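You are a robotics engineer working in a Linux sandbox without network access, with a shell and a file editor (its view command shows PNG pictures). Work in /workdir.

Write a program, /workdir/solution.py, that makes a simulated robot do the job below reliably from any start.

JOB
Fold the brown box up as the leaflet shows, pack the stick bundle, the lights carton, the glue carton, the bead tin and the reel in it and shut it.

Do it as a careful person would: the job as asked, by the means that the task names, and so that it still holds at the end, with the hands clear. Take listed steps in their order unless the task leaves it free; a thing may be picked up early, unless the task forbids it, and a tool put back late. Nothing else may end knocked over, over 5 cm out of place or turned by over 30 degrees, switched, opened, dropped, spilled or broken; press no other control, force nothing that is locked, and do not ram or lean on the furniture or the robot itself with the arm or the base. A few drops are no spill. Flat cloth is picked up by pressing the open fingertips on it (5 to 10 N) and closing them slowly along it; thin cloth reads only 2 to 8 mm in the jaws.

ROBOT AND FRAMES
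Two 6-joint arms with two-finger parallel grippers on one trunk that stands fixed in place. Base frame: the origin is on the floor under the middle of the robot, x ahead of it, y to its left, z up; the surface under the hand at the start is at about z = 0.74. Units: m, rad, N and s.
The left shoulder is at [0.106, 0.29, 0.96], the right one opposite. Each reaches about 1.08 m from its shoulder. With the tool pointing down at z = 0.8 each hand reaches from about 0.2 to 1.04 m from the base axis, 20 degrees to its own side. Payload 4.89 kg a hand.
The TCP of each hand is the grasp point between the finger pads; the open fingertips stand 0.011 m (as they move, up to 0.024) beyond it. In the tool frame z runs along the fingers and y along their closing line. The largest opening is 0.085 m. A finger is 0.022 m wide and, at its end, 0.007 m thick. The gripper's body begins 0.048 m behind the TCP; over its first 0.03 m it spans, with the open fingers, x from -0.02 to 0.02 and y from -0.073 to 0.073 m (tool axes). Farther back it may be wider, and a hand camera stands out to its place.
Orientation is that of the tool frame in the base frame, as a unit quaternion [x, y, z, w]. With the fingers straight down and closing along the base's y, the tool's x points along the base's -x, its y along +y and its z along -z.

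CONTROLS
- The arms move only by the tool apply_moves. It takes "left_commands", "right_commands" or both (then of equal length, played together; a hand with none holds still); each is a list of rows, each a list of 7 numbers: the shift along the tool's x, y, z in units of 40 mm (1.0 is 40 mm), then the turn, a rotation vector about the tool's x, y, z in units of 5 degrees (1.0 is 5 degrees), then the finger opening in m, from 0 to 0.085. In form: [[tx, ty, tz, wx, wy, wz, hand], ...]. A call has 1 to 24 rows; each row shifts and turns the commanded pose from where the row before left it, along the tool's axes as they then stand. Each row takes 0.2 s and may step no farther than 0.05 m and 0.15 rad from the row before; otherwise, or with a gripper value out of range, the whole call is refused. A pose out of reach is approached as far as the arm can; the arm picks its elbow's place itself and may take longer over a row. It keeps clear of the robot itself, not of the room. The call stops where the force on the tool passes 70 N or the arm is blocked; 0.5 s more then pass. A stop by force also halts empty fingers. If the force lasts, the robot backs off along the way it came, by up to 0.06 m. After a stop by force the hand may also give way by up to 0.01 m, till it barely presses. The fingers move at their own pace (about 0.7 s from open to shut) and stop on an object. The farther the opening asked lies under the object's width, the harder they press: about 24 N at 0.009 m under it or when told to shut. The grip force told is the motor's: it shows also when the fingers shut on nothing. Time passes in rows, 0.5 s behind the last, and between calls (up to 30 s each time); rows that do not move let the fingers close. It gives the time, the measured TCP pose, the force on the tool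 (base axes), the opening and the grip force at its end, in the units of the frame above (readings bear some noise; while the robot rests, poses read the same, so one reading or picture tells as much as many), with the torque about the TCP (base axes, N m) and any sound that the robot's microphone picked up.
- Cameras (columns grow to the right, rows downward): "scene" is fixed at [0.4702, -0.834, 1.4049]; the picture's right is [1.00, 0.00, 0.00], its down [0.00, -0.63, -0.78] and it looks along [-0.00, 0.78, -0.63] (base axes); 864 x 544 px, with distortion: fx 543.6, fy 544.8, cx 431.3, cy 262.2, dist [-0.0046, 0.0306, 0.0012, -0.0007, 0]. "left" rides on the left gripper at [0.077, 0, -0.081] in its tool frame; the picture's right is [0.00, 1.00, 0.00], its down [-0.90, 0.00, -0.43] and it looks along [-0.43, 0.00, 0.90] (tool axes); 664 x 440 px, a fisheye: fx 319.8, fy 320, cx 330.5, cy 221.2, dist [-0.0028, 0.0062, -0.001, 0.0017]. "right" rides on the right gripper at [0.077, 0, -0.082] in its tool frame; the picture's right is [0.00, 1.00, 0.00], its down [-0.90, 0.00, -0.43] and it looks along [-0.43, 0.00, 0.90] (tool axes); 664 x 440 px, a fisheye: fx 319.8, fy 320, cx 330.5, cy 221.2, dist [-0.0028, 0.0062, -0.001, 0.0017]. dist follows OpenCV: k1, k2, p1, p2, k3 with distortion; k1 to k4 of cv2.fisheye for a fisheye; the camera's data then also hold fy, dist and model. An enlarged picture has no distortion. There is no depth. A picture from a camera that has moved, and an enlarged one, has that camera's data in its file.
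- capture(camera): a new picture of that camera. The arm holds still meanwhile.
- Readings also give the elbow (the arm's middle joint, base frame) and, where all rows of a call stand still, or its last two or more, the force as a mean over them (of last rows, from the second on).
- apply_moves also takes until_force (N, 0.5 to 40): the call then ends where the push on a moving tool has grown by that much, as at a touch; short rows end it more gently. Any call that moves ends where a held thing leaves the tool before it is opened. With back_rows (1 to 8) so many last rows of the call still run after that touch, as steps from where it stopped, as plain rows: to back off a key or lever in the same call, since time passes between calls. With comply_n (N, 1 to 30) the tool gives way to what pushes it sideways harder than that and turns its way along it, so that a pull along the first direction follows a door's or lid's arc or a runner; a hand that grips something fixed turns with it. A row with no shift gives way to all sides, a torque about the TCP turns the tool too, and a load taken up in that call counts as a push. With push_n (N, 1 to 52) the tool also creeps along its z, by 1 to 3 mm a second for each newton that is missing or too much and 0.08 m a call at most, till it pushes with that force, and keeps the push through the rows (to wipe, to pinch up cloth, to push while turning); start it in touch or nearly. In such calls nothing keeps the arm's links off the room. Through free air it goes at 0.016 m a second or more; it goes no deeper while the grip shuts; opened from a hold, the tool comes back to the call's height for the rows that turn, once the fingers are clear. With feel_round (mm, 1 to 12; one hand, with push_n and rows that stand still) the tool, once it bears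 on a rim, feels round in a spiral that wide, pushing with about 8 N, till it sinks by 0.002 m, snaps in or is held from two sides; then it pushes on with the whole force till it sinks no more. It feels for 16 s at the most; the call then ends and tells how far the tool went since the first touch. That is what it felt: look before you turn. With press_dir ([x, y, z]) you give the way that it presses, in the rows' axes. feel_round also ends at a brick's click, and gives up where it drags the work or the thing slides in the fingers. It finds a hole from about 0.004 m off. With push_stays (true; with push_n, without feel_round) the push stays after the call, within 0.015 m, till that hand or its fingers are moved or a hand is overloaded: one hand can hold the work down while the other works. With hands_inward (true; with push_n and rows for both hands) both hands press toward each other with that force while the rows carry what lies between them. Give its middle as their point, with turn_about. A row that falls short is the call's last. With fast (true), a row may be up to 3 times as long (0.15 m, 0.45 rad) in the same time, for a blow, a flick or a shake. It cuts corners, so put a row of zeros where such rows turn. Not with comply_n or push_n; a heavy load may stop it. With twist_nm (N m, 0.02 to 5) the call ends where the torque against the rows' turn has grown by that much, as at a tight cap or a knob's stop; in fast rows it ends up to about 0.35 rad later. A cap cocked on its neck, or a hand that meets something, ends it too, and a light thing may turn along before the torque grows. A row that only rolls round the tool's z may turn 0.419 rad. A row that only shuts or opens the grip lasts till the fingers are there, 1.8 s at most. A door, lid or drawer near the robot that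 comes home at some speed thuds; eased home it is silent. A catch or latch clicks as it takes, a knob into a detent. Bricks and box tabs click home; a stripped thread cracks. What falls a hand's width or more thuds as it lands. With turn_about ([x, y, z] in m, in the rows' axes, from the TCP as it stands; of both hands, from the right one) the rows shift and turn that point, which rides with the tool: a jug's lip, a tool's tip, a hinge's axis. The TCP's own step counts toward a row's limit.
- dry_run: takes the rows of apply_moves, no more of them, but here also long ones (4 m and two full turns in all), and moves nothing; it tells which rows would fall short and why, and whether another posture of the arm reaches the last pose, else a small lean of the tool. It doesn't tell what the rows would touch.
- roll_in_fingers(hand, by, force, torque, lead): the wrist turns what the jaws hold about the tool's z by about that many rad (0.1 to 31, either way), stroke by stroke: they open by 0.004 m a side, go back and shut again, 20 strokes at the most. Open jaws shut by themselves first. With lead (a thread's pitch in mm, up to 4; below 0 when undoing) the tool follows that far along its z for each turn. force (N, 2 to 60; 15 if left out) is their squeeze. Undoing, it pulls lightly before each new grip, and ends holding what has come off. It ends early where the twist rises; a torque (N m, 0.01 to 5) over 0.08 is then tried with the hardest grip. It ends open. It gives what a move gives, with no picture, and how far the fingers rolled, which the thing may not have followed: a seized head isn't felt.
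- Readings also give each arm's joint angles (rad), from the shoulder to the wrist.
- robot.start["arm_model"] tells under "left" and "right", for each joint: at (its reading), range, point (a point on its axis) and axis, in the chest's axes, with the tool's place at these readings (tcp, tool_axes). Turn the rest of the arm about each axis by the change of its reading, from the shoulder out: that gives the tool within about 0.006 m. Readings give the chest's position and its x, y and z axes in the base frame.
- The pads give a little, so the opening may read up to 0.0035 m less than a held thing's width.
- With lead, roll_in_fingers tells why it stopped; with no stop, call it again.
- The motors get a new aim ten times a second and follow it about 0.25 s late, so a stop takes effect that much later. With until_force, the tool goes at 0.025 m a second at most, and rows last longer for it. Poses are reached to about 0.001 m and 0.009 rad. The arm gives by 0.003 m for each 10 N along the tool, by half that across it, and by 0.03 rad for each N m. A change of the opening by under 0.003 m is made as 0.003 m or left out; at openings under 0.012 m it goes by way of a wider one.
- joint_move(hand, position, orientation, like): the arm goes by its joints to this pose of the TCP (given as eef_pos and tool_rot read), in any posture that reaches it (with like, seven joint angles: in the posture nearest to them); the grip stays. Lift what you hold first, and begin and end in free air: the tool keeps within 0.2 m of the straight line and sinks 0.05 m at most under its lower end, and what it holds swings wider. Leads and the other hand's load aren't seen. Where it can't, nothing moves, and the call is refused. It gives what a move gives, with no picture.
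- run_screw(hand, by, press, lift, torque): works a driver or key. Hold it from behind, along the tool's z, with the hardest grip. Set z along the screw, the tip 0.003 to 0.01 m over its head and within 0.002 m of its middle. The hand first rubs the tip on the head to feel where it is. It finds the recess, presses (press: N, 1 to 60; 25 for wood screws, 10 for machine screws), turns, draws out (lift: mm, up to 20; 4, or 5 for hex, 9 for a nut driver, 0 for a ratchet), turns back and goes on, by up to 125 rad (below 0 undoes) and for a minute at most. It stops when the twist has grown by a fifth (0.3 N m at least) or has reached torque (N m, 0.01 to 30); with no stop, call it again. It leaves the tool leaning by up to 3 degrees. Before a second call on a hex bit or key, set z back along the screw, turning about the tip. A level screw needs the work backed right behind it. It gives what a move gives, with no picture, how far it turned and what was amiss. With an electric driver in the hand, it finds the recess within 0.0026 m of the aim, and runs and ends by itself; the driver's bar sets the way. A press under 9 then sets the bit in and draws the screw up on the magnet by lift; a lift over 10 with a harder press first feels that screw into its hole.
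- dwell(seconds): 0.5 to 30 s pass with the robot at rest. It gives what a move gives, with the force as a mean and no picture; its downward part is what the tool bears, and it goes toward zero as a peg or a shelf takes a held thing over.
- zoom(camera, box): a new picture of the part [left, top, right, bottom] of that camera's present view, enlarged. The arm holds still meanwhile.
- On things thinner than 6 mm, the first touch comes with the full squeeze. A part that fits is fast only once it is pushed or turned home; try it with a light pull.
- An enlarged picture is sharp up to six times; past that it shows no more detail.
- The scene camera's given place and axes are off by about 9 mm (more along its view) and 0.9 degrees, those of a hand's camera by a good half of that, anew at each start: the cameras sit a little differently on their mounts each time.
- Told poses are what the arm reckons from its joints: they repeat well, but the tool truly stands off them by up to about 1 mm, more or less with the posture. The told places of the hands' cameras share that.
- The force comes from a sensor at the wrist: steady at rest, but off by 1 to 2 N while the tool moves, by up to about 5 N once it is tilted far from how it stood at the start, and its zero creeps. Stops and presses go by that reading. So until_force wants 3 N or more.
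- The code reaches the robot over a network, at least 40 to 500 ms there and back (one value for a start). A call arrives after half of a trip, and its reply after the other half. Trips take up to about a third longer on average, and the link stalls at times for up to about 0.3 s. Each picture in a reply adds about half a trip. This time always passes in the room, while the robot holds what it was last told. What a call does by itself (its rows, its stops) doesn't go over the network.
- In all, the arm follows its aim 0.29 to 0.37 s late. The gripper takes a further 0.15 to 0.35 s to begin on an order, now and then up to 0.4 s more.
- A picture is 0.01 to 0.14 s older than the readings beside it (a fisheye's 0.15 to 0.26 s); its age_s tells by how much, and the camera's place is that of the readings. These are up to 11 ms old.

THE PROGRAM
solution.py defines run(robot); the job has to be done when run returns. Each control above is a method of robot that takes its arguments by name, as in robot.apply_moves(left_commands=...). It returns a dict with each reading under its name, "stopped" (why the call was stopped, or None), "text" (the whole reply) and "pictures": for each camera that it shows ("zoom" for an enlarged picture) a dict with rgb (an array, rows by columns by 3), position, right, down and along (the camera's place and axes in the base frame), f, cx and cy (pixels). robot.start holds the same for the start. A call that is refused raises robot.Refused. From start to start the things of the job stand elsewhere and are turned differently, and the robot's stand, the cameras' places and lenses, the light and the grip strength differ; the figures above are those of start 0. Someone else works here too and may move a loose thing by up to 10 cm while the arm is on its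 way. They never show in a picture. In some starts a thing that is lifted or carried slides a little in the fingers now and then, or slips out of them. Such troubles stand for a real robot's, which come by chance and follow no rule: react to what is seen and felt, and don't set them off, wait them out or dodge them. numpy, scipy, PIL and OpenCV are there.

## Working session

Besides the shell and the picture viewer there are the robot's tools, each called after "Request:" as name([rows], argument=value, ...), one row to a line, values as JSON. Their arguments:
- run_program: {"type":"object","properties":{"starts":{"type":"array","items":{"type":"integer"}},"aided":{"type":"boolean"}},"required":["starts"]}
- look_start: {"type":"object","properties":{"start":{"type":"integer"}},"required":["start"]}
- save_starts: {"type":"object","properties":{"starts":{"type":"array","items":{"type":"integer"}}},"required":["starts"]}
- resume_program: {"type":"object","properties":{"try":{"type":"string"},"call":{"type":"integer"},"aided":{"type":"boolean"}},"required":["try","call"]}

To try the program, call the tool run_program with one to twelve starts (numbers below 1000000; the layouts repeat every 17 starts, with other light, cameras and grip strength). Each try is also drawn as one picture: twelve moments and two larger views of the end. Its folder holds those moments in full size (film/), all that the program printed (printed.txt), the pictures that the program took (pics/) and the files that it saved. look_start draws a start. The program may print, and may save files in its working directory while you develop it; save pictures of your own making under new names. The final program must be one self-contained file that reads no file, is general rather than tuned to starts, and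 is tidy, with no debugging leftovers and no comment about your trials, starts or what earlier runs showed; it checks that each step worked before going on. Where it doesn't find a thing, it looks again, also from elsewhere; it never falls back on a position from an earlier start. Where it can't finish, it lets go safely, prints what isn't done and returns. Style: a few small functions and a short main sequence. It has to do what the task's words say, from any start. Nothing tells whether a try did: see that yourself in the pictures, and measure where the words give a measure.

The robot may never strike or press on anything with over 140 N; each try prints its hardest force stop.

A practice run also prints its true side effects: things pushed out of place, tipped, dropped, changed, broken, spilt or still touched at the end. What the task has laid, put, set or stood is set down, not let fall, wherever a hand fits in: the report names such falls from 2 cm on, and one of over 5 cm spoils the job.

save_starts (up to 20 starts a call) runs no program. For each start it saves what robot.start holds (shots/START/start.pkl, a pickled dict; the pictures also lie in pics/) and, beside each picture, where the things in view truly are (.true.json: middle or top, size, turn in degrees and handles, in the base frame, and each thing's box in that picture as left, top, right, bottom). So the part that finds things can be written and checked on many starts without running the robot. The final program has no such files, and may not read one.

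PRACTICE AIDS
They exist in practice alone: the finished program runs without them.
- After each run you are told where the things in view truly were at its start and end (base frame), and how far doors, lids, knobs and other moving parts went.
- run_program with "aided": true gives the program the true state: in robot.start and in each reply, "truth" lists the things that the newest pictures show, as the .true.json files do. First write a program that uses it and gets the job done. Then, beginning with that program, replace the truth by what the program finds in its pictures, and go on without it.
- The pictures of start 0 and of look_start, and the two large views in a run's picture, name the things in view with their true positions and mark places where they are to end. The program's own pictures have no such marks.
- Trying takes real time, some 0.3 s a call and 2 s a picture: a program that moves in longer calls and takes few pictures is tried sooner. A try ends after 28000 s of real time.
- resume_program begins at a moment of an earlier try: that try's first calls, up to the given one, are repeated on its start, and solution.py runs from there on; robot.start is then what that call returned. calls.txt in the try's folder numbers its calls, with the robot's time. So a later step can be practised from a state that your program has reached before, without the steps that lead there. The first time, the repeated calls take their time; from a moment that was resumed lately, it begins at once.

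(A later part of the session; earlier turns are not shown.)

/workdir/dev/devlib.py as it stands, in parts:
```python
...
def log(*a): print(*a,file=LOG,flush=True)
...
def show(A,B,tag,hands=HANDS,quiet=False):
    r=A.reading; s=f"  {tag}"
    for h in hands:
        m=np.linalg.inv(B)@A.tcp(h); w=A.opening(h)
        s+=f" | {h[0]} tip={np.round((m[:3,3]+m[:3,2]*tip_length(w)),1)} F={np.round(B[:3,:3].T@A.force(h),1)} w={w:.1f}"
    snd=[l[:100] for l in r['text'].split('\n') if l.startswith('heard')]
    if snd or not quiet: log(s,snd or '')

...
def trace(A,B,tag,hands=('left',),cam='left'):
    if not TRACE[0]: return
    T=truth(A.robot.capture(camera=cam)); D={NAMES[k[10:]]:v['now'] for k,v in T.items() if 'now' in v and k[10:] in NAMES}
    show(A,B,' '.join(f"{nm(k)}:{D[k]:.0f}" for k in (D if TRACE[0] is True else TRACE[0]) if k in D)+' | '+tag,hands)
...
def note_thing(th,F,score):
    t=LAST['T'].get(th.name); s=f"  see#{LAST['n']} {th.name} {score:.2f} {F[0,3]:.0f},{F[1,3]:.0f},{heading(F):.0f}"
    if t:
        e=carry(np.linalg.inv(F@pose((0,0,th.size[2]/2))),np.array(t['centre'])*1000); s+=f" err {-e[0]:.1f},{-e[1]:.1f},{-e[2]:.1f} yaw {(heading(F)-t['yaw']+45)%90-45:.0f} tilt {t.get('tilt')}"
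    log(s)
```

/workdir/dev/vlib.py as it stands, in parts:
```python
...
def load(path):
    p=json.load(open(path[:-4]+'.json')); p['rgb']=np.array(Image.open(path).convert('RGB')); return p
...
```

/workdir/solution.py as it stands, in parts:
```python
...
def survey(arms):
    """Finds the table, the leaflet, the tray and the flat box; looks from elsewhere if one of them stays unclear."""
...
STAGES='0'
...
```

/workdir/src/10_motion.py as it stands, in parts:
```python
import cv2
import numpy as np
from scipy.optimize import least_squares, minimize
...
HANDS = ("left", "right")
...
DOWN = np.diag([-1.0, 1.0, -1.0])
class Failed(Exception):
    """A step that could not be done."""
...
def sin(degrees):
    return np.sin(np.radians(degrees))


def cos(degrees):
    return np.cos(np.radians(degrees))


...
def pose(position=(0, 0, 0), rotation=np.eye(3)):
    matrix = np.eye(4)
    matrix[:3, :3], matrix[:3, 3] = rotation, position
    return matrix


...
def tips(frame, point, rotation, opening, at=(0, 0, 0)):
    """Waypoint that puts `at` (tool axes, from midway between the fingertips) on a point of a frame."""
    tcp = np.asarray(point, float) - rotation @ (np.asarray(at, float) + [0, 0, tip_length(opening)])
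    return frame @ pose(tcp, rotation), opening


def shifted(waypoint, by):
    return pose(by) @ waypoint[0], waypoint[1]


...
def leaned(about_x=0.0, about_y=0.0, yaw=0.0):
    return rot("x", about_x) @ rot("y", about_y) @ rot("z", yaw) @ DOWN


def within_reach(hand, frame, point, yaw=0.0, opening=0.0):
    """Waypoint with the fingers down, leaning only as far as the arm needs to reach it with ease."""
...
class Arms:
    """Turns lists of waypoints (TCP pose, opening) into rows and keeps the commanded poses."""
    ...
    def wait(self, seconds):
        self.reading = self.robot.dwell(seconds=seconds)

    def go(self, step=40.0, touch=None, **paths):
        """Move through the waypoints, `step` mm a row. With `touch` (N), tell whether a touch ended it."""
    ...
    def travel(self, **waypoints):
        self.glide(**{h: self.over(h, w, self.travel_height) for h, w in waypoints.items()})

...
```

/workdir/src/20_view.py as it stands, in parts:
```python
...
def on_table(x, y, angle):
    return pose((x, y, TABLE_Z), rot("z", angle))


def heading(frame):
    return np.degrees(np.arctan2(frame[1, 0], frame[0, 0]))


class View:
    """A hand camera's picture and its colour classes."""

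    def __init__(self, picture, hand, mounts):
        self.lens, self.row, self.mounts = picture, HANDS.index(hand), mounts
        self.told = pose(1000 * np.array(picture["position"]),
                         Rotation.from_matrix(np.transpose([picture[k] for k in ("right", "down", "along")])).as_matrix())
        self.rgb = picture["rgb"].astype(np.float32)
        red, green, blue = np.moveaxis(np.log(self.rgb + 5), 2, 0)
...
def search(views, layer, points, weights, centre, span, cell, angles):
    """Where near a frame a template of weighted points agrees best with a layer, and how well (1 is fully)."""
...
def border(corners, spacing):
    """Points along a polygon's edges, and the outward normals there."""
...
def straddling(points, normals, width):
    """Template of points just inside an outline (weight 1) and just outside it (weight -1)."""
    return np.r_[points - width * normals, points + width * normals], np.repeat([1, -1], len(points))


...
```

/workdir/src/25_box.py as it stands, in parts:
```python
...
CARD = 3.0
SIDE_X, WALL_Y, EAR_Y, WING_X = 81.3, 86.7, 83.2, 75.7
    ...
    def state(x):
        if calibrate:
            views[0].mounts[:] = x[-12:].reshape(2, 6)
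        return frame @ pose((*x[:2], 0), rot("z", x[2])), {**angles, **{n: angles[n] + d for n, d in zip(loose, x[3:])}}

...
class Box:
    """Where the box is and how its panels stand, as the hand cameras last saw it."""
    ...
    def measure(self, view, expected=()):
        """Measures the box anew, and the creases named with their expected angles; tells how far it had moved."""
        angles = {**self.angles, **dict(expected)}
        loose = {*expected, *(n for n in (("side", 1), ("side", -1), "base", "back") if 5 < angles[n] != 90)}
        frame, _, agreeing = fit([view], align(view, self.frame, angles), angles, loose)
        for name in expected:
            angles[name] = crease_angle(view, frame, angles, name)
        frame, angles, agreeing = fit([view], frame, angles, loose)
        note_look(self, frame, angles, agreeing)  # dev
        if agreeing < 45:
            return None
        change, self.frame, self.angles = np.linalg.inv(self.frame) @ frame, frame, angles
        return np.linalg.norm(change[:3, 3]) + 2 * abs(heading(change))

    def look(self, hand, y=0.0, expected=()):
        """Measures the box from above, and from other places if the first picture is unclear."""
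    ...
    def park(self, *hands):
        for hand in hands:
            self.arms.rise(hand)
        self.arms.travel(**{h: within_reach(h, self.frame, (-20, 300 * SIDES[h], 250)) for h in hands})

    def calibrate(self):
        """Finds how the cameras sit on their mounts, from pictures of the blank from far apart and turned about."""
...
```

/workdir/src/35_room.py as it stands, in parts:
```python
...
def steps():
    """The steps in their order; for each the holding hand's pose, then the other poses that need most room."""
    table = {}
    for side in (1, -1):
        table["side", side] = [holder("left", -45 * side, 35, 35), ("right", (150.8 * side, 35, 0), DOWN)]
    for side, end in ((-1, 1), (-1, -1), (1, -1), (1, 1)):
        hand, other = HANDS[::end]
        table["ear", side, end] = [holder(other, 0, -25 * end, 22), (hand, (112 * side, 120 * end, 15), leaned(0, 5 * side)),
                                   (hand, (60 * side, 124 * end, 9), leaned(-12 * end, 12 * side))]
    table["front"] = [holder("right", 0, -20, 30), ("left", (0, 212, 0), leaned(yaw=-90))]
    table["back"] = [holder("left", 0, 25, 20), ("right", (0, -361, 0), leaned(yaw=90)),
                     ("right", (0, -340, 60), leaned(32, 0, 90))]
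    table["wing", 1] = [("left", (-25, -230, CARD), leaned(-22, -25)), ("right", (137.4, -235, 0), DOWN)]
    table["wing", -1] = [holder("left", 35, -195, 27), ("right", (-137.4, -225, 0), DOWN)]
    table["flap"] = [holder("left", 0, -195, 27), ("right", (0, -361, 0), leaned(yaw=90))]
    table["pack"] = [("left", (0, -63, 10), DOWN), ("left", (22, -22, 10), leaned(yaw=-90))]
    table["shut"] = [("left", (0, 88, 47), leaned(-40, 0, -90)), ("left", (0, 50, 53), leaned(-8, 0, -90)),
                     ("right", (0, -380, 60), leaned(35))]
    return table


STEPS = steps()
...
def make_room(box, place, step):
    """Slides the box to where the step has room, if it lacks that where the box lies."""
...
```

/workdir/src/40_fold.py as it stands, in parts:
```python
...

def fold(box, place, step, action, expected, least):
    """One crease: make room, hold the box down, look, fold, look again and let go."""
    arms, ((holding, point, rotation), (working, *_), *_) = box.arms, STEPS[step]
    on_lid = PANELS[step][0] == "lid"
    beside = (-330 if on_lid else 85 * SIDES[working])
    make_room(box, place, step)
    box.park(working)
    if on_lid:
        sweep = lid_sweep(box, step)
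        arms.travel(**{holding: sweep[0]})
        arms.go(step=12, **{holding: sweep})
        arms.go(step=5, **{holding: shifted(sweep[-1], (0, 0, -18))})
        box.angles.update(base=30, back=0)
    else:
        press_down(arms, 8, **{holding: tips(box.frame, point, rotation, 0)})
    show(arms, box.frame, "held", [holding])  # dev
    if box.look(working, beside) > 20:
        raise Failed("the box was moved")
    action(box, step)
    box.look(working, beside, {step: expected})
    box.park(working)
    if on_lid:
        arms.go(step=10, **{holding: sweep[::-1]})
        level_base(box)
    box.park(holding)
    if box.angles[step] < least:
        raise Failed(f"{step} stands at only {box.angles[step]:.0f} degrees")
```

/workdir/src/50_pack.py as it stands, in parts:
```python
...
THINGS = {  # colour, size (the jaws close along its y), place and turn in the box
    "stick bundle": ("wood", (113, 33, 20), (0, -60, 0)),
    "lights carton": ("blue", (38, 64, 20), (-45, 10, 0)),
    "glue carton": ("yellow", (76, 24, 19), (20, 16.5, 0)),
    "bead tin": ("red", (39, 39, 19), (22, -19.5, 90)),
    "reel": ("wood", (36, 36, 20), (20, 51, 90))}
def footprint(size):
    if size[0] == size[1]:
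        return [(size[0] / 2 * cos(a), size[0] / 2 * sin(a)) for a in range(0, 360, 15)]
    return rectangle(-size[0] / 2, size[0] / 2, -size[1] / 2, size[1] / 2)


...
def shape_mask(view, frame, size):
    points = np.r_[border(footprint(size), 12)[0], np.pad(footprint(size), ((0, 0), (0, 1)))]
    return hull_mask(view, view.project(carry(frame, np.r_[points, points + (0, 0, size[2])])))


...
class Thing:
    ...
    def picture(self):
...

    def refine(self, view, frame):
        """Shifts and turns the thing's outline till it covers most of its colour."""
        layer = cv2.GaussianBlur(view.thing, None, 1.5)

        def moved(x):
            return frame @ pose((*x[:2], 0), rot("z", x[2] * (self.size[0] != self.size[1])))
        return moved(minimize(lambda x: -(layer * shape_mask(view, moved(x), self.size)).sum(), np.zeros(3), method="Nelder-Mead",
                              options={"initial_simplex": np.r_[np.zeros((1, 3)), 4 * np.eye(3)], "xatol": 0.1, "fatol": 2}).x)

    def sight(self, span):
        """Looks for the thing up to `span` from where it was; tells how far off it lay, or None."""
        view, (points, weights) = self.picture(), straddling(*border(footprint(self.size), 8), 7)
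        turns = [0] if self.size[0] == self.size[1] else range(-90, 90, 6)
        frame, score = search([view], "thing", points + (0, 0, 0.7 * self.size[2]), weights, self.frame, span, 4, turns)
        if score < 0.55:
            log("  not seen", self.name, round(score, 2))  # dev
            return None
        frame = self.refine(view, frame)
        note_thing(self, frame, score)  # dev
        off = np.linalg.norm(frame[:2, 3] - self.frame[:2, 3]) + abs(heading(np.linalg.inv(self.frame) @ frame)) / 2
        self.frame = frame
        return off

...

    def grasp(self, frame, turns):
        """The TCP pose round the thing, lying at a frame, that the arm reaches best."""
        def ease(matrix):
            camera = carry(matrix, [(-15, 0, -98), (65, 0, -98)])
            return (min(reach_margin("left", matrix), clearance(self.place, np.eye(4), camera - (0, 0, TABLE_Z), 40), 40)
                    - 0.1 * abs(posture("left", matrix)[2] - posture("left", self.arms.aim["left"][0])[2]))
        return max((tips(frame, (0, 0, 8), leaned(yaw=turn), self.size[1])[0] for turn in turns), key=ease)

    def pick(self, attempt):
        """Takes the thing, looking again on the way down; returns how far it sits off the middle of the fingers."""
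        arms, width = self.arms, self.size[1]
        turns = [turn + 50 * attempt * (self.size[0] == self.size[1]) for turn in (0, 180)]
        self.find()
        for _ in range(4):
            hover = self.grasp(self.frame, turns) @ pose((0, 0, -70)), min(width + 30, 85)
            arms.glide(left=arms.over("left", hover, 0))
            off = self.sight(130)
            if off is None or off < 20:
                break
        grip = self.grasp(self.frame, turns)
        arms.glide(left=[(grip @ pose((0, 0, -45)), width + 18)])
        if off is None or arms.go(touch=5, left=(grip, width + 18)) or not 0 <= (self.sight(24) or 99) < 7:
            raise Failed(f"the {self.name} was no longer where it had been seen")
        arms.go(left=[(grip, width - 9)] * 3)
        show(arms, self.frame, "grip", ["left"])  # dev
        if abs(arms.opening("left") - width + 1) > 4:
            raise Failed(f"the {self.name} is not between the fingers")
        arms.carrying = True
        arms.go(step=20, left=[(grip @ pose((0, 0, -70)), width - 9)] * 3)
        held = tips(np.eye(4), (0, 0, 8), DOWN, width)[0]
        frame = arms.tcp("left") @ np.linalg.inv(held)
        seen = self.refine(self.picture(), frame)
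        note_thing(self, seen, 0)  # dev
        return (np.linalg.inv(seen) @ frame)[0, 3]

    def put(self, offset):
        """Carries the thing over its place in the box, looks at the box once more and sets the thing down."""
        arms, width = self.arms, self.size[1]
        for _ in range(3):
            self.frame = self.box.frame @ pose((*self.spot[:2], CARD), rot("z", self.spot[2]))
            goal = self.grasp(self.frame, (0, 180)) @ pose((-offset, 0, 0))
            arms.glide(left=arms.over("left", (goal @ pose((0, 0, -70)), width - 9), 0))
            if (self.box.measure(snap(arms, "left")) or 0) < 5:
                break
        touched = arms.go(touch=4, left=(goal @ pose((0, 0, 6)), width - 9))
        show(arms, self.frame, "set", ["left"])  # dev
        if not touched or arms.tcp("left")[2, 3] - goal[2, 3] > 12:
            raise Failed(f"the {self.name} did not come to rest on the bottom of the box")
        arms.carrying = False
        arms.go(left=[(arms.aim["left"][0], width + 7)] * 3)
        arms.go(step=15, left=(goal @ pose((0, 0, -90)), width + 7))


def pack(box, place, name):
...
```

View /workdir/dev/m.png

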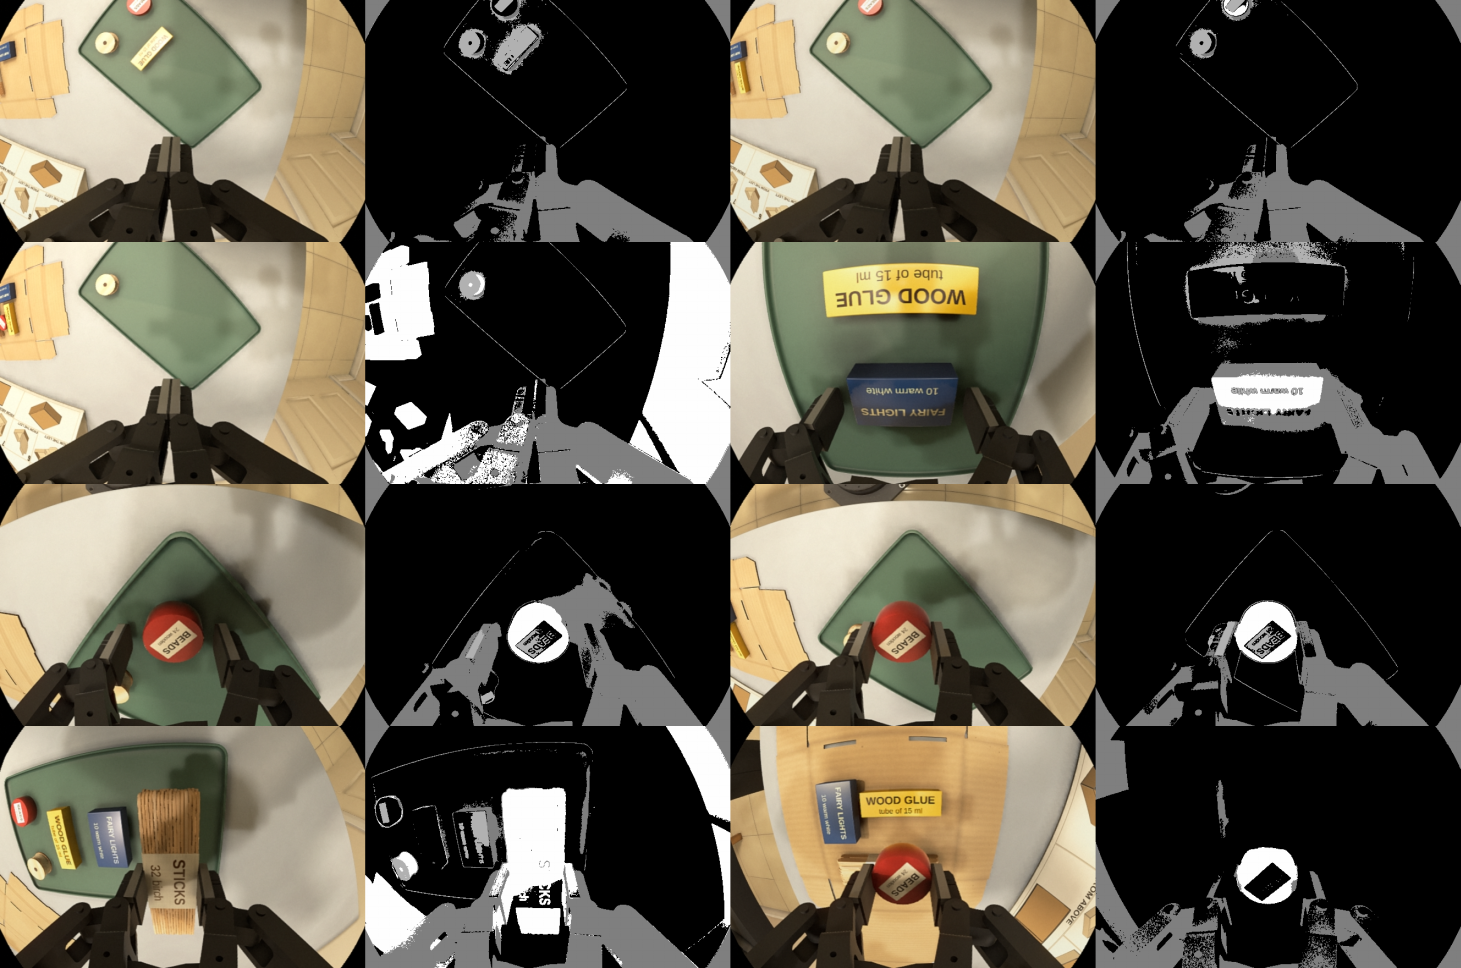

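```bash
cd /workdir && python3 - <<'EOF'
def sub(path,old,new):
    s=open(path).read(); assert old in s,(path,old); open(path,'w').write(s.replace(old,new))
P='src/50_pack.py'
s=open(P).read()
a=s.index("    def sight(self, span):"); b=s.index("    def grasp(self")
s=s[:a]+'''    def sight(self, views, span):
        """Searches up to `span` from where the thing was; tells how far off it lay, or None if it is not there."""
        points, weights = straddling(*border(footprint(self.size), 8), 7)
        turns = [0] if self.size[0] == self.size[1] else range(-90, 90, 6)
        frame, score = search(views, "thing", points + (0, 0, 0.7 * self.size[2]), weights, self.frame, span, 4, turns)
        if score < 0.55:
            log("  not seen", self.name, round(score, 2))  # dev
            return None
        before, self.frame = self.frame, self.refine(views, frame)
        note_thing(self, self.frame, score)  # dev
        return apart(before, self.frame, 0.5)

    def find(self):
        """Looks over the tray first, then all round; each time from two places, because of glare."""
        tray, box = self.place["tray"][:2, 3], self.box.frame[:2, 3]
        for centre in (tray, (tray + box) / 2, tray - (120, 0), tray + (0, 150), tray + (120, 0), box - (150, 0), box):
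            self.frame, views = on_table(*centre, 0) @ pose((0, 0, CARD)), []
            for y in (-60, 60):
                self.arms.travel(left=within_reach("left", self.frame, (-25, y, 240)))
                views.append(self.picture())
            if self.sight(views, 220) is not None:
                return
        raise Failed(f"the {self.name} was not to be seen")

    def is_at(self, frame):
        view = self.picture()
        seen = self.refine([view], frame)
        inside = view.thing[(shape_mask(view, seen, self.size) > 0.5) & (view.thing != 0)]
        note_thing(self, seen, (inside == 1).mean())  # dev
        return apart(frame, seen, 0.5) < 8 and (inside == 1).sum() > 0.25 * len(inside)

'''+s[b:]
s=s.replace('''    def refine(self, view, frame):
        """Shifts and turns the thing's outline till it covers most of its colour."""
        layer = cv2.GaussianBlur(view.thing, None, 1.5)
''','''    def refine(self, views, frame):
        """Shifts and turns the thing's outline till it covers most of its colour."""
        layers = [cv2.GaussianBlur(view.thing, None, 1.5) for view in views]
''').replace('''        return moved(minimize(lambda x: -(layer * shape_mask(view, moved(x), self.size)).sum(), np.zeros(3), method="Nelder-Mead",
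                              options={"initial_simplex": np.r_[np.zeros((1, 3)), 4 * np.eye(3)], "xatol": 0.1, "fatol": 2}).x)
''','''
        def misfit(x):
            return -sum((layer * shape_mask(view, moved(x), self.size)).sum() for view, layer in zip(views, layers))
        options = {"initial_simplex": 4 * np.eye(4, 3, -1), "xatol": 0.1, "fatol": 2}
        return moved(minimize(misfit, np.zeros(3), method="Nelder-Mead", options=options).x)
''').replace('''            off = self.sight(130)
            if off is None or off < 20:
''','''            if (self.sight([self.picture()], 130) or 0) < 20:
''').replace('''if off is None or arms.go(touch=5, left=(grip, width + 18)) or not 0 <= (self.sight(24) or 99) < 7:''','''if arms.go(touch=5, left=(grip, width + 18)) or not self.is_at(self.frame):''').replace("self.refine(self.picture(), frame)","self.refine([self.picture()], frame)")
open(P,'w').write(s)
sub('src/20_view.py','''class View:''','''def apart(one, other, per_degree):
    change = np.linalg.inv(one) @ other
    return np.linalg.norm(change[:3, 3]) + per_degree * abs(heading(change))


class View:''')
sub('src/25_box.py','''        change, self.frame, self.angles = np.linalg.inv(self.frame) @ frame, frame, angles
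        return np.linalg.norm(change[:3, 3]) + 2 * abs(heading(change))
''','''        before, self.frame, self.angles = self.frame, frame, angles
        return apart(before, frame, 2)
''')
sub('src/35_room.py','''    table["pack"] = [("left", (0, -63, 10), DOWN), ("left", (22, -22, 10), leaned(yaw=-90))]
    table["shut"] = [("left", (0, 88, 47), leaned(-40, 0, -90)), ("left", (0, 50, 53), leaned(-8, 0, -90)),
                     ("right", (0, -380, 60), leaned(35))]
''','''    table["finish"] = [("left", (0, -60, 10), DOWN), ("left", (22, -20, 10), leaned(yaw=-90)),
                       ("left", (0, 88, 47), leaned(-40, 0, -90)), ("left", (0, 50, 53), leaned(-8, 0, -90)),
                       ("right", (0, -380, 60), leaned(35))]
''')
F='src/40_fold.py'
sub(F,'''def fold(box, place, step, action, expected, least):
    """One crease: make room, hold the box down, look, fold, look again and let go."""
''','''def fold(box, place, step):
    """One crease: make room, hold the box down, look, fold, look again and let go."""
    action, expected, least = {
        "side": (partial(overfold, top=146), 82, 72), "ear": (fold_ear, 86, 60), "front": (fold_front, 90, 84),
        "back": (raise_back, 40, 22), "wing": (partial(overfold, top=160), 93, 87),
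        "flap": (partial(overfold, top=100), 56, 45)}[step if isinstance(step, str) else step[0]]
''')
sub('src/10_motion.py',"import cv2\n","from functools import partial\n\nimport cv2\n")
EOF
cat > src/60_shut.py <<'EOF'


# ---------------------------------------------------------------- shutting

def shut(box):
    """The right hand lowers the lid with one finger and backs the box with the other; the left tucks the flap in."""
    def finger(y, z, lean, opening, out=6.5, depth=0.0):
        return tips(box.frame, (0, y, z), leaned(lean), opening, (0, opening / 2 + out, -depth))

    def raised(angle, radius, *how):
        return finger(-WALL_Y - radius * cos(angle) - 1.5 * sin(angle), 1.5 + radius * sin(angle) - 1.5 * cos(angle), *how)

    def lowered(angle, radius=75.5, lean=30):
        return finger(-WALL_Y + radius * sin(angle) - 1.5 * cos(angle), 52.6 + radius * cos(angle) + 1.5 * sin(angle),
                      lean, 85, 6.5 if angle + lean < 90 else 0)

    def front(y, z, lean=8, edge=-11):
        return tips(box.frame, (0, y, z), leaned(-lean, 0, -90), 40, (edge, 0, 0))
    arms = box.arms
    box.look("left", 60)
    arms.travel(left=front(88.2, 75, 40, -4))
    arms.go(step=5, left=front(88.2, 47, 40, -4))
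    show(arms, box.frame, "brace", ["left"])  # dev
    if box.look("right", -150) > 10:
        raise Failed("the box was moved")
    arms.travel(right=raised(15, 260, 35, 0, 12, 10))
    arms.go(step=15, right=[raised(a, 214, 35, 0, 12, 20) for a in range(20, 71, 10)]
            + [raised(80, 195, 40, 30), raised(90, 185, 40, 60)])
    trace(arms, box.frame, "upright", HANDS)  # dev
    box.angles.update(back=55, lid=50)
    arms.go(step=8, right=[lowered(*at) for at in ((8, 115, 40), (16, 95, 38), (25, 80, 35), (35, 75, 32), (45,), (56,), (64,))])
    trace(arms, box.frame, "64", HANDS)  # dev
    arms.go(step=10, left=[front(103, 62, 40, -4), front(125, 70, 25), front(125, 75)])
    arms.go(step=5, right=lowered(69))
    trace(arms, box.frame, "69", HANDS)  # dev
    arms.go(step=6, left=[front(y, z) for y, z in ((102, 75), (90, 66), (80, 62), (71, 61))])
    trace(arms, box.frame, "tucked", HANDS)  # dev
    arms.go(step=3, right=[lowered(76), lowered(80)], left=[front(72, 61), front(76, 61, 12)])
    trace(arms, box.frame, "80", HANDS)  # dev
    arms.go(step=10, left=[front(90, 64, 12), front(90, 100), front(50, 100), front(50, 75)])
    arms.go(step=4, left=front(50, 52))
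    trace(arms, box.frame, "pressed", HANDS)  # dev
    arms.go(step=10, right=[shifted(arms.aim["right"], box.frame[:3, :3] @ by) for by in ((0, -15, 30), (0, -60, 90))])
    arms.wait(10)
    arms.go(step=10, left=front(50, 100))
    box.park(*HANDS)
    arms.wait(5)
    box.angles.update(back=90, lid=90, flap=90)
    box.look("right", -240, {"lid": 90})
    trace(arms, box.frame, "end", HANDS, "right")  # dev
    if box.angles["lid"] < 84:
        box.angles.update(flap=56)
        box.look("right", -100, {"back": 55, "lid": 50})
        raise Failed("the lid did not stay shut")
EOF
cat > src/70_main.py <<'EOF'


# ---------------------------------------------------------------- the job

def persist(box, what, task, *args):
    """Tries a step a few times; after a failure the hands draw back and the box is looked at anew."""
    for _ in range(4):
        try:
            log("==", what, box.arms.reading["time_s"], "call", CALLS[0])  # dev
            return task(box, *args)
        except Failed as failure:
            why = failure
            log("FAILED", why)  # dev
            box.park(*HANDS)
            box.look("right")
    raise Failed(f"{what} ({why})")


def get_ready(box, place):
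    box.park(*HANDS)
    box.look("right")
    make_room(box, place, ("side", 1))
    box.park("right")
    box.calibrate()


def fold_pack_and_shut(arms):
    place = survey(arms)
    pickle.dump(place, open("place.pkl", "wb"))  # dev
    box = Box(arms, place["box"])
    persist(box, "measuring the box", get_ready, place)
    for step in list(STEPS)[:-1]:
        persist(box, f"folding {step}", fold, place, step)
    persist(box, "making room", make_room, place, "finish")
    box.park("right")
    for name in THINGS:
        log("==", name, arms.reading["time_s"], "call", CALLS[0])  # dev
        pack(box, place, name)
    persist(box, "shutting the lid", shut)


def run(robot):
    robot = Counting(robot)  # dev
    arms = Arms(robot)
    try:
        fold_pack_and_shut(arms)
    except (Failed, robot.Refused) as why:
        print("The job is not done:", why)
        log("END", why)  # dev
    report(arms)  # dev
EOF
cat >> dev/devlib.py <<'EOF'

CALLS=[0]
class Counting:
    def __init__(s,r): s.r=r; s.start=r.start; s.Refused=r.Refused
    def __getattr__(s,n):
        def f(*a,**k): CALLS[0]+=1; return getattr(s.r,n)(*a,**k)
        return f
def report(arms):
    log('t',arms.reading['time_s'])
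EOF
cat > dev/build.sh <<'EOF'
#!/bin/bash
# usage: build.sh [STAGES] [main] [run look#]   (dev build: drops '# final' lines; a main overrides run)
cd /workdir; (cat src/[0-8]*.py | grep -v '# final$'; cat dev/devlib.py; echo "STAGES='$1'"
[ -n "$3" ] && python3 dev/state.py $3 $4
[ -n "$2" ] && cat $2) > solution.py; python3 -m py_compile solution.py
EOF
cat > dev/lg.sh <<'EOF'
#!/bin/bash
# usage: lg.sh run  -- condensed logs
for d in /workdir/runs/$1*; do echo "## $(basename $d)"; python3 - $d/log.txt <<'PY'
import sys,re
L=open(sys.argv[1]).read().split('\n'); worst=[0,0,0]; step=''
for l in L:
    if l.startswith('=='): step=l[3:]; continue
    m=re.search(r'look#\d+. n=(\d+) .* err (\S+),(\S+),(\S+)',l)
    bad=any(k in l for k in ('FAILED','END','REACH','room','not seen')) or l.startswith('t ') or ('STOP' in l and 'as much as' not in l and not ('front' in step and 'left the tool' in l))
    if m and 'measuring' not in step:
        e=[abs(float(x)) for x in m.groups()[1:]]; worst=[max(a,b) for a,b in zip(worst,e)]
        bad|= e[0]>3 or e[1]>3 or e[2]>1.2 or int(m.group(1))<60 or any(abs(int(a)-int(b))>7 for a,b in re.findall(r':(-?\d+)/(-?\d+)',l))
    m=re.search(r'see#.* err (\S+),(\S+),(\S+)',l)
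    if m: bad|= max(abs(float(x)) for x in m.groups())>4
    if bad: print(f'[{step}]' if step else '',l.strip()[:170]); step_shown=True
print('worst',worst)
PY
done
EOF
chmod +x dev/lg.sh; echo "TRACE[0]=('back','lid','flap',('wing',1),('wing',-1),'front')" > dev/x6.py; dev/build.sh 0 dev/x6.py
```

```text
(no output)
```

Request:
run_program(starts=[10], aided=true)

```text
start 10: the program ran to its end; ended at 1136 s after 507 calls; force stops 0; side effects: none; picture: runs/042_start10/film.png
truly, at the start (base frame, m): brown box middle [0.464, -0.13, 0.741], turned 179.0 degrees; stick bundle middle [0.568, 0.344, 0.754], turned -45.0 degrees; brown box inside top [0.464, -0.132, 0.743], turned 179.0 degrees; lights carton middle [0.517, 0.293, 0.754], turned -45.0 degrees; glue carton middle [0.471, 0.246, 0.753], turned -45.0 degrees; bead tin middle [0.394, 0.228, 0.753], turned -45.0 degrees; reel middle [0.454, 0.169, 0.754], turned -45.0 degrees; brown box left side middle [0.571, -0.131, 0.741], turned to -0.0 degrees (shut 90.0, open 0.0); brown box left back ear middle [0.57, -0.243, 0.741], turned to 0.0 degrees (shut 90.0, open 0.0); brown box left front ear middle [0.572, -0.019, 0.741], turned to -0.0 degrees (shut 90.0, open 0.0); brown box back wall middle [0.463, -0.242, 0.741], turned to -0.0 degrees (shut 90.0, open 0.0); brown box leaflet middle [0.779, -0.181, 0.873], turned -104.0 degrees; brown box front wall middle [0.465, -0.018, 0.741], turned to -0.0 degrees (shut 90.0, open 0.0); brown box wall top middle [0.465, 0.011, 0.741], turned to -0.0 degrees (shut 90.0, open 0.0); brown box right side middle [0.356, -0.129, 0.741], turned to -0.0 degrees (shut 90.0, open 0.0); brown box inner wall middle [0.465, 0.04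, 0.741], turned to -0.0 degrees (shut 90.0, open 0.0)
truly, at the end (base frame, m): brown box middle [0.478, -0.134, 0.741], turned 180.0 degrees; brown box inside top [0.478, -0.136, 0.743], turned 180.0 degrees; green picking tray middle [0.498, 0.273, 0.745], turned -45.0 degrees; brown box back wall middle [0.478, -0.222, 0.767], turned to 87.7 degrees (shut 90.0, open 0.0); brown box wall top middle [0.479, -0.051, 0.792], turned to 92.9 degrees (shut 90.0, open 0.0); brown box right back ear middle [0.425, -0.217, 0.767], turned to 89.5 degrees (shut 90.0, open 0.0); brown box front wall middle [0.479, -0.047, 0.767], turned to 89.5 degrees (shut 90.0, open 0.0); brown box right front ear middle [0.426, -0.051, 0.767], turned to 89.6 degrees (shut 90.0, open 0.0); brown box inner wall middle [0.479, -0.055, 0.767], turned to 86.3 degrees (shut 90.0, open 0.0); brown box lid flap middle [0.478, -0.059, 0.766], turned to 85.6 degrees (shut 90.0, open 0.0); brown box lid middle [0.478, -0.141, 0.79], turned to 94.1 degrees (shut 90.0, open 0.0); brown box right lid wing middle [0.403, -0.138, 0.77], turned to 94.7 degrees (shut 90.0, open 0.0); brown box right side middle [0.396, -0.134, 0.767], turned to 89.6 degrees (shut 90.0, open 0.0); brown box left side middle [0.56, -0.135, 0.767], turned to 89.6 degrees (shut 90.0, open 0.0); brown box leaflet middle [0.779, -0.181, 0.873], turned -104.0 degrees
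truly, parts that move: brown box left side turns from 90 (shut) to 0 (open) degrees: -0 at the start, -0 to 142.1 on the way, 89.6 at the end; brown box left back ear turns from 90 (shut) to 0 (open) degrees: 0 at the start, -16.7 to 145.9 on the way, 89.4 at the end; brown box left front ear turns from 90 (shut) to 0 (open) degrees: -0 at the start, -16.7 to 147.9 on the way, 89.6 at the end; brown box back wall turns from 90 (shut) to 0 (open) degrees: -0 at the start, -0 to 90.5 on the way, 87.7 at the end; brown box front wall turns from 90 (shut) to 0 (open) degrees: -0 at the start, -0 to 92.5 on the way, 89.5 at the end; brown box wall top turns from 90 (shut) to 0 (open) degrees: -0 at the start, -0 to 95.1 on the way, 92.9 at the end; brown box right side turns from 90 (shut) to 0 (open) degrees: -0 at the start, -0 to 141.1 on the way, 89.6 at the end; brown box inner wall turns from 90 (shut) to 0 (open) degrees: -0 at the start, -0 to 114.6 on the way, 86.3 at the end
```

```bash
cd /workdir; dev/lg.sh 042; sed -n '/== shutting/,$p' runs/042*/log.txt
```

```text
## 042_start10
[folding back 531.2 call 223] room back 41 -> [ 471. -135.] 0 41
[folding ('wing', -1) 683.0 call 279] room ('wing', -1) 4 -> [ 481. -134.] 0 14
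[folding ('wing', -1) 683.0 call 279] look#35r n=184 477,-138,-0.5 err -0.2,-1.2,-0.0 base:38/30
[shutting the lid 1060.1 call 473] t 1135.9
worst [3.0, 2.5, 0.7]
== shutting the lid 1060.1 call 473
  look#71l n=264 478,-136,-0.2 err -0.3,0.8,-0.2 inner:90/86
  brace | l tip=[ 0.3 91.5 48.7] F=[-2.   1.5  8.8] w=40.3 
  look#72r n=259 478,-136,-0.1 err -0.4,0.9,-0.2 inner:90/86
  lid:9 flap:55 w+:95 w-:95 front:90 | upright | l tip=[ 0.6 91.8 47.7] F=[-1.4  1.8  6.8] w=40.3 | r tip=[  -0.6 -116.1  163.3] F=[ 0.9  1.1 -0.1] w=60.5 
  back:90 lid:63 flap:55 front:90 | 64 | l tip=[ 0.6 91.8 47.5] F=[-1.3  1.7  6.5] w=40.3 | r tip=[  0.8 -56.5  66. ] F=[0.4 0.4 1.2] w=85.3 
  back:90 lid:68 flap:55 w+:95 front:90 | 69 | l tip=[ -0.1 136.1  73.9] F=[ 0.2 -0.8 -1.4] w=40.0 | r tip=[  0.7 -53.4  59.8] F=[0.7 0.7 1. ] w=85.3 
  back:89 lid:68 flap:98 front:90 | tucked | l tip=[ 0.5 82.2 59. ] F=[ 0.2  2.6 -3. ] w=40.0 | r tip=[  1.  -53.7  62.2] F=[-0.4 -0.6  5.7] w=86.0 
  back:90 lid:77 flap:97 front:90 | 80 | l tip=[ 0.6 87.2 58.2] F=[-0.6  1.  -1.2] w=40.0 | r tip=[  1.1 -50.4  47.7] F=[-0.5 -2.1  5.5] w=85.7 
  back:88 lid:94 flap:86 front:90 | pressed | l tip=[ 0.4 61.1 50.5] F=[ 0.2 -0.6 -0.3] w=40.0 | r tip=[  0.5 -49.4  46. ] F=[0.7 1.1 0.8] w=85.3 
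  look#73r n=181 480,-133,-1.0 err 1.5,1.1,-0.7 e--:85/90 inner:90/86 flap:90/86
  back:88 flap:86 front:90 | end | l tip=[-26.7 296.3 250.4] F=[ 0.3 -1.  -0.5] w=0.0 | r tip=[  -8.2 -242.6  269.6] F=[-0.1  0.4  0.7] w=0.0 
t 1135.9
```

View /workdir/runs/042_start10/film.png

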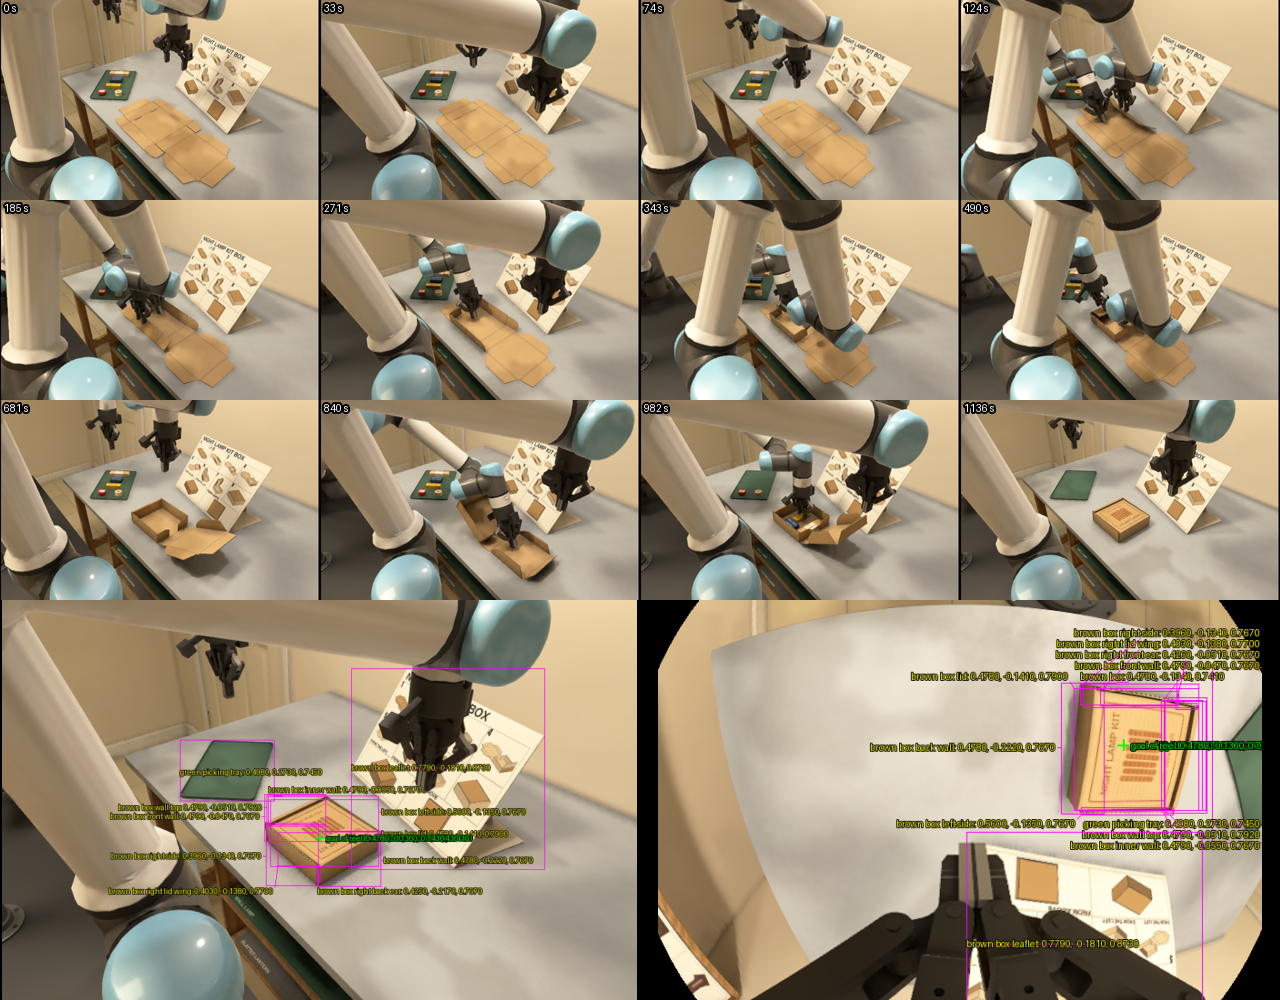

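```bash
cd /workdir
cat runs/042_start10/printed.txt | head; grep -c . runs/042_start10/calls.txt; grep "set |" runs/042_start10/log.txt
```

```text
507
  set | l tip=[1.1 0.2 7.3] F=[-0.6 -0.6  0.5] w=33.1 
  set | l tip=[ 0.1 -0.7 12.8] F=[ 0.3 -0.8  0. ] w=64.1 
  set | l tip=[-0.4 -0.2  7.7] F=[-0.6 -1.   0.5] w=24.1 
  set | l tip=[ 0.1 -0.8  7.1] F=[-0.5 -0.3  0.3] w=38.9 
  set | l tip=[ 0.1 -0.3  7. ] F=[-1.2 -0.1  0.8] w=35.6 
```

```bash
cd /workdir && sed -n '/== lights/,/== glue/p' runs/042_start10/log.txt | cut -c1-150; python3 - <<'EOF'
import pickle
T=pickle.load(open('/workdir/runs/042_start10/truths.pkl','rb'))
for k in range(len(T)-22,len(T)-14):
    t=T[k].get('lights carton')
    if t: print(k+1,t['centre'],t['yaw'],t['tilt'],t['foot_top_z'])
EOF
```

```text
== lights carton 909.9 call 380
  see#48 lights carton 0.91 519,292,45 err 0.4,-1.9,-1.0 yaw -0 tilt 0
  see#49 lights carton 0.93 518,293,45 err 0.8,-1.1,-1.0 yaw 0 tilt 0
  see#50 lights carton 0.87 519,294,44 err 2.3,-1.2,-1.0 yaw -1 tilt 0
  grip | l tip=[-0.2  0.3  8.6] F=[-0.4 -0.9 -0.7] w=64.1 
  see#51 lights carton 0.00 519,292,45 err 0.6,-0.4,0.2 yaw 0 tilt 0
  look#52l n=74 479,-135,-0.3 err 0.6,1.4,-0.1 rim:90/93 inner:90/86
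STOP stopped in row 2 (left hand): the force on the tool changed by as much as was asked; the commanded pose now lies on the row's line, as far along 
  set | l tip=[ 0.1 -0.7 12.8] F=[ 0.3 -0.8  0. ] w=64.1 
== glue carton 950.3 call 404
52 [0.432, -0.124, 0.818] -90.0 2 [0.807, 0.829]
53 [0.432, -0.125, 0.753] -90.0 0 [0.743, 0.763]
54 [0.432, -0.125, 0.753] -90.0 0 [0.743, 0.763]
55 [0.432, -0.125, 0.753] -90.0 0 [0.743, 0.763]
56 [0.432, -0.125, 0.753] -90.0 0 [0.743, 0.763]
57 [0.432, -0.125, 0.753] -90.0 0 [0.743, 0.763]
58 [0.432, -0.125, 0.753] -90.0 0 [0.743, 0.763]
59 [0.432, -0.125, 0.753] -90.0 0 [0.743, 0.763]
```

```bash
cd /workdir && sed -i 's/tips(frame, (0, 0, 8), leaned(yaw=turn)/tips(frame, (0, 0, 5), leaned(yaw=turn)/; s/tips(np.eye(4), (0, 0, 8), DOWN, width)/tips(np.eye(4), (0, 0, 5), DOWN, width)/; s/- goal\[2, 3\] > 12/- goal[2, 3] > 16/' src/50_pack.py && dev/build.sh
```

```text
(no output)
```

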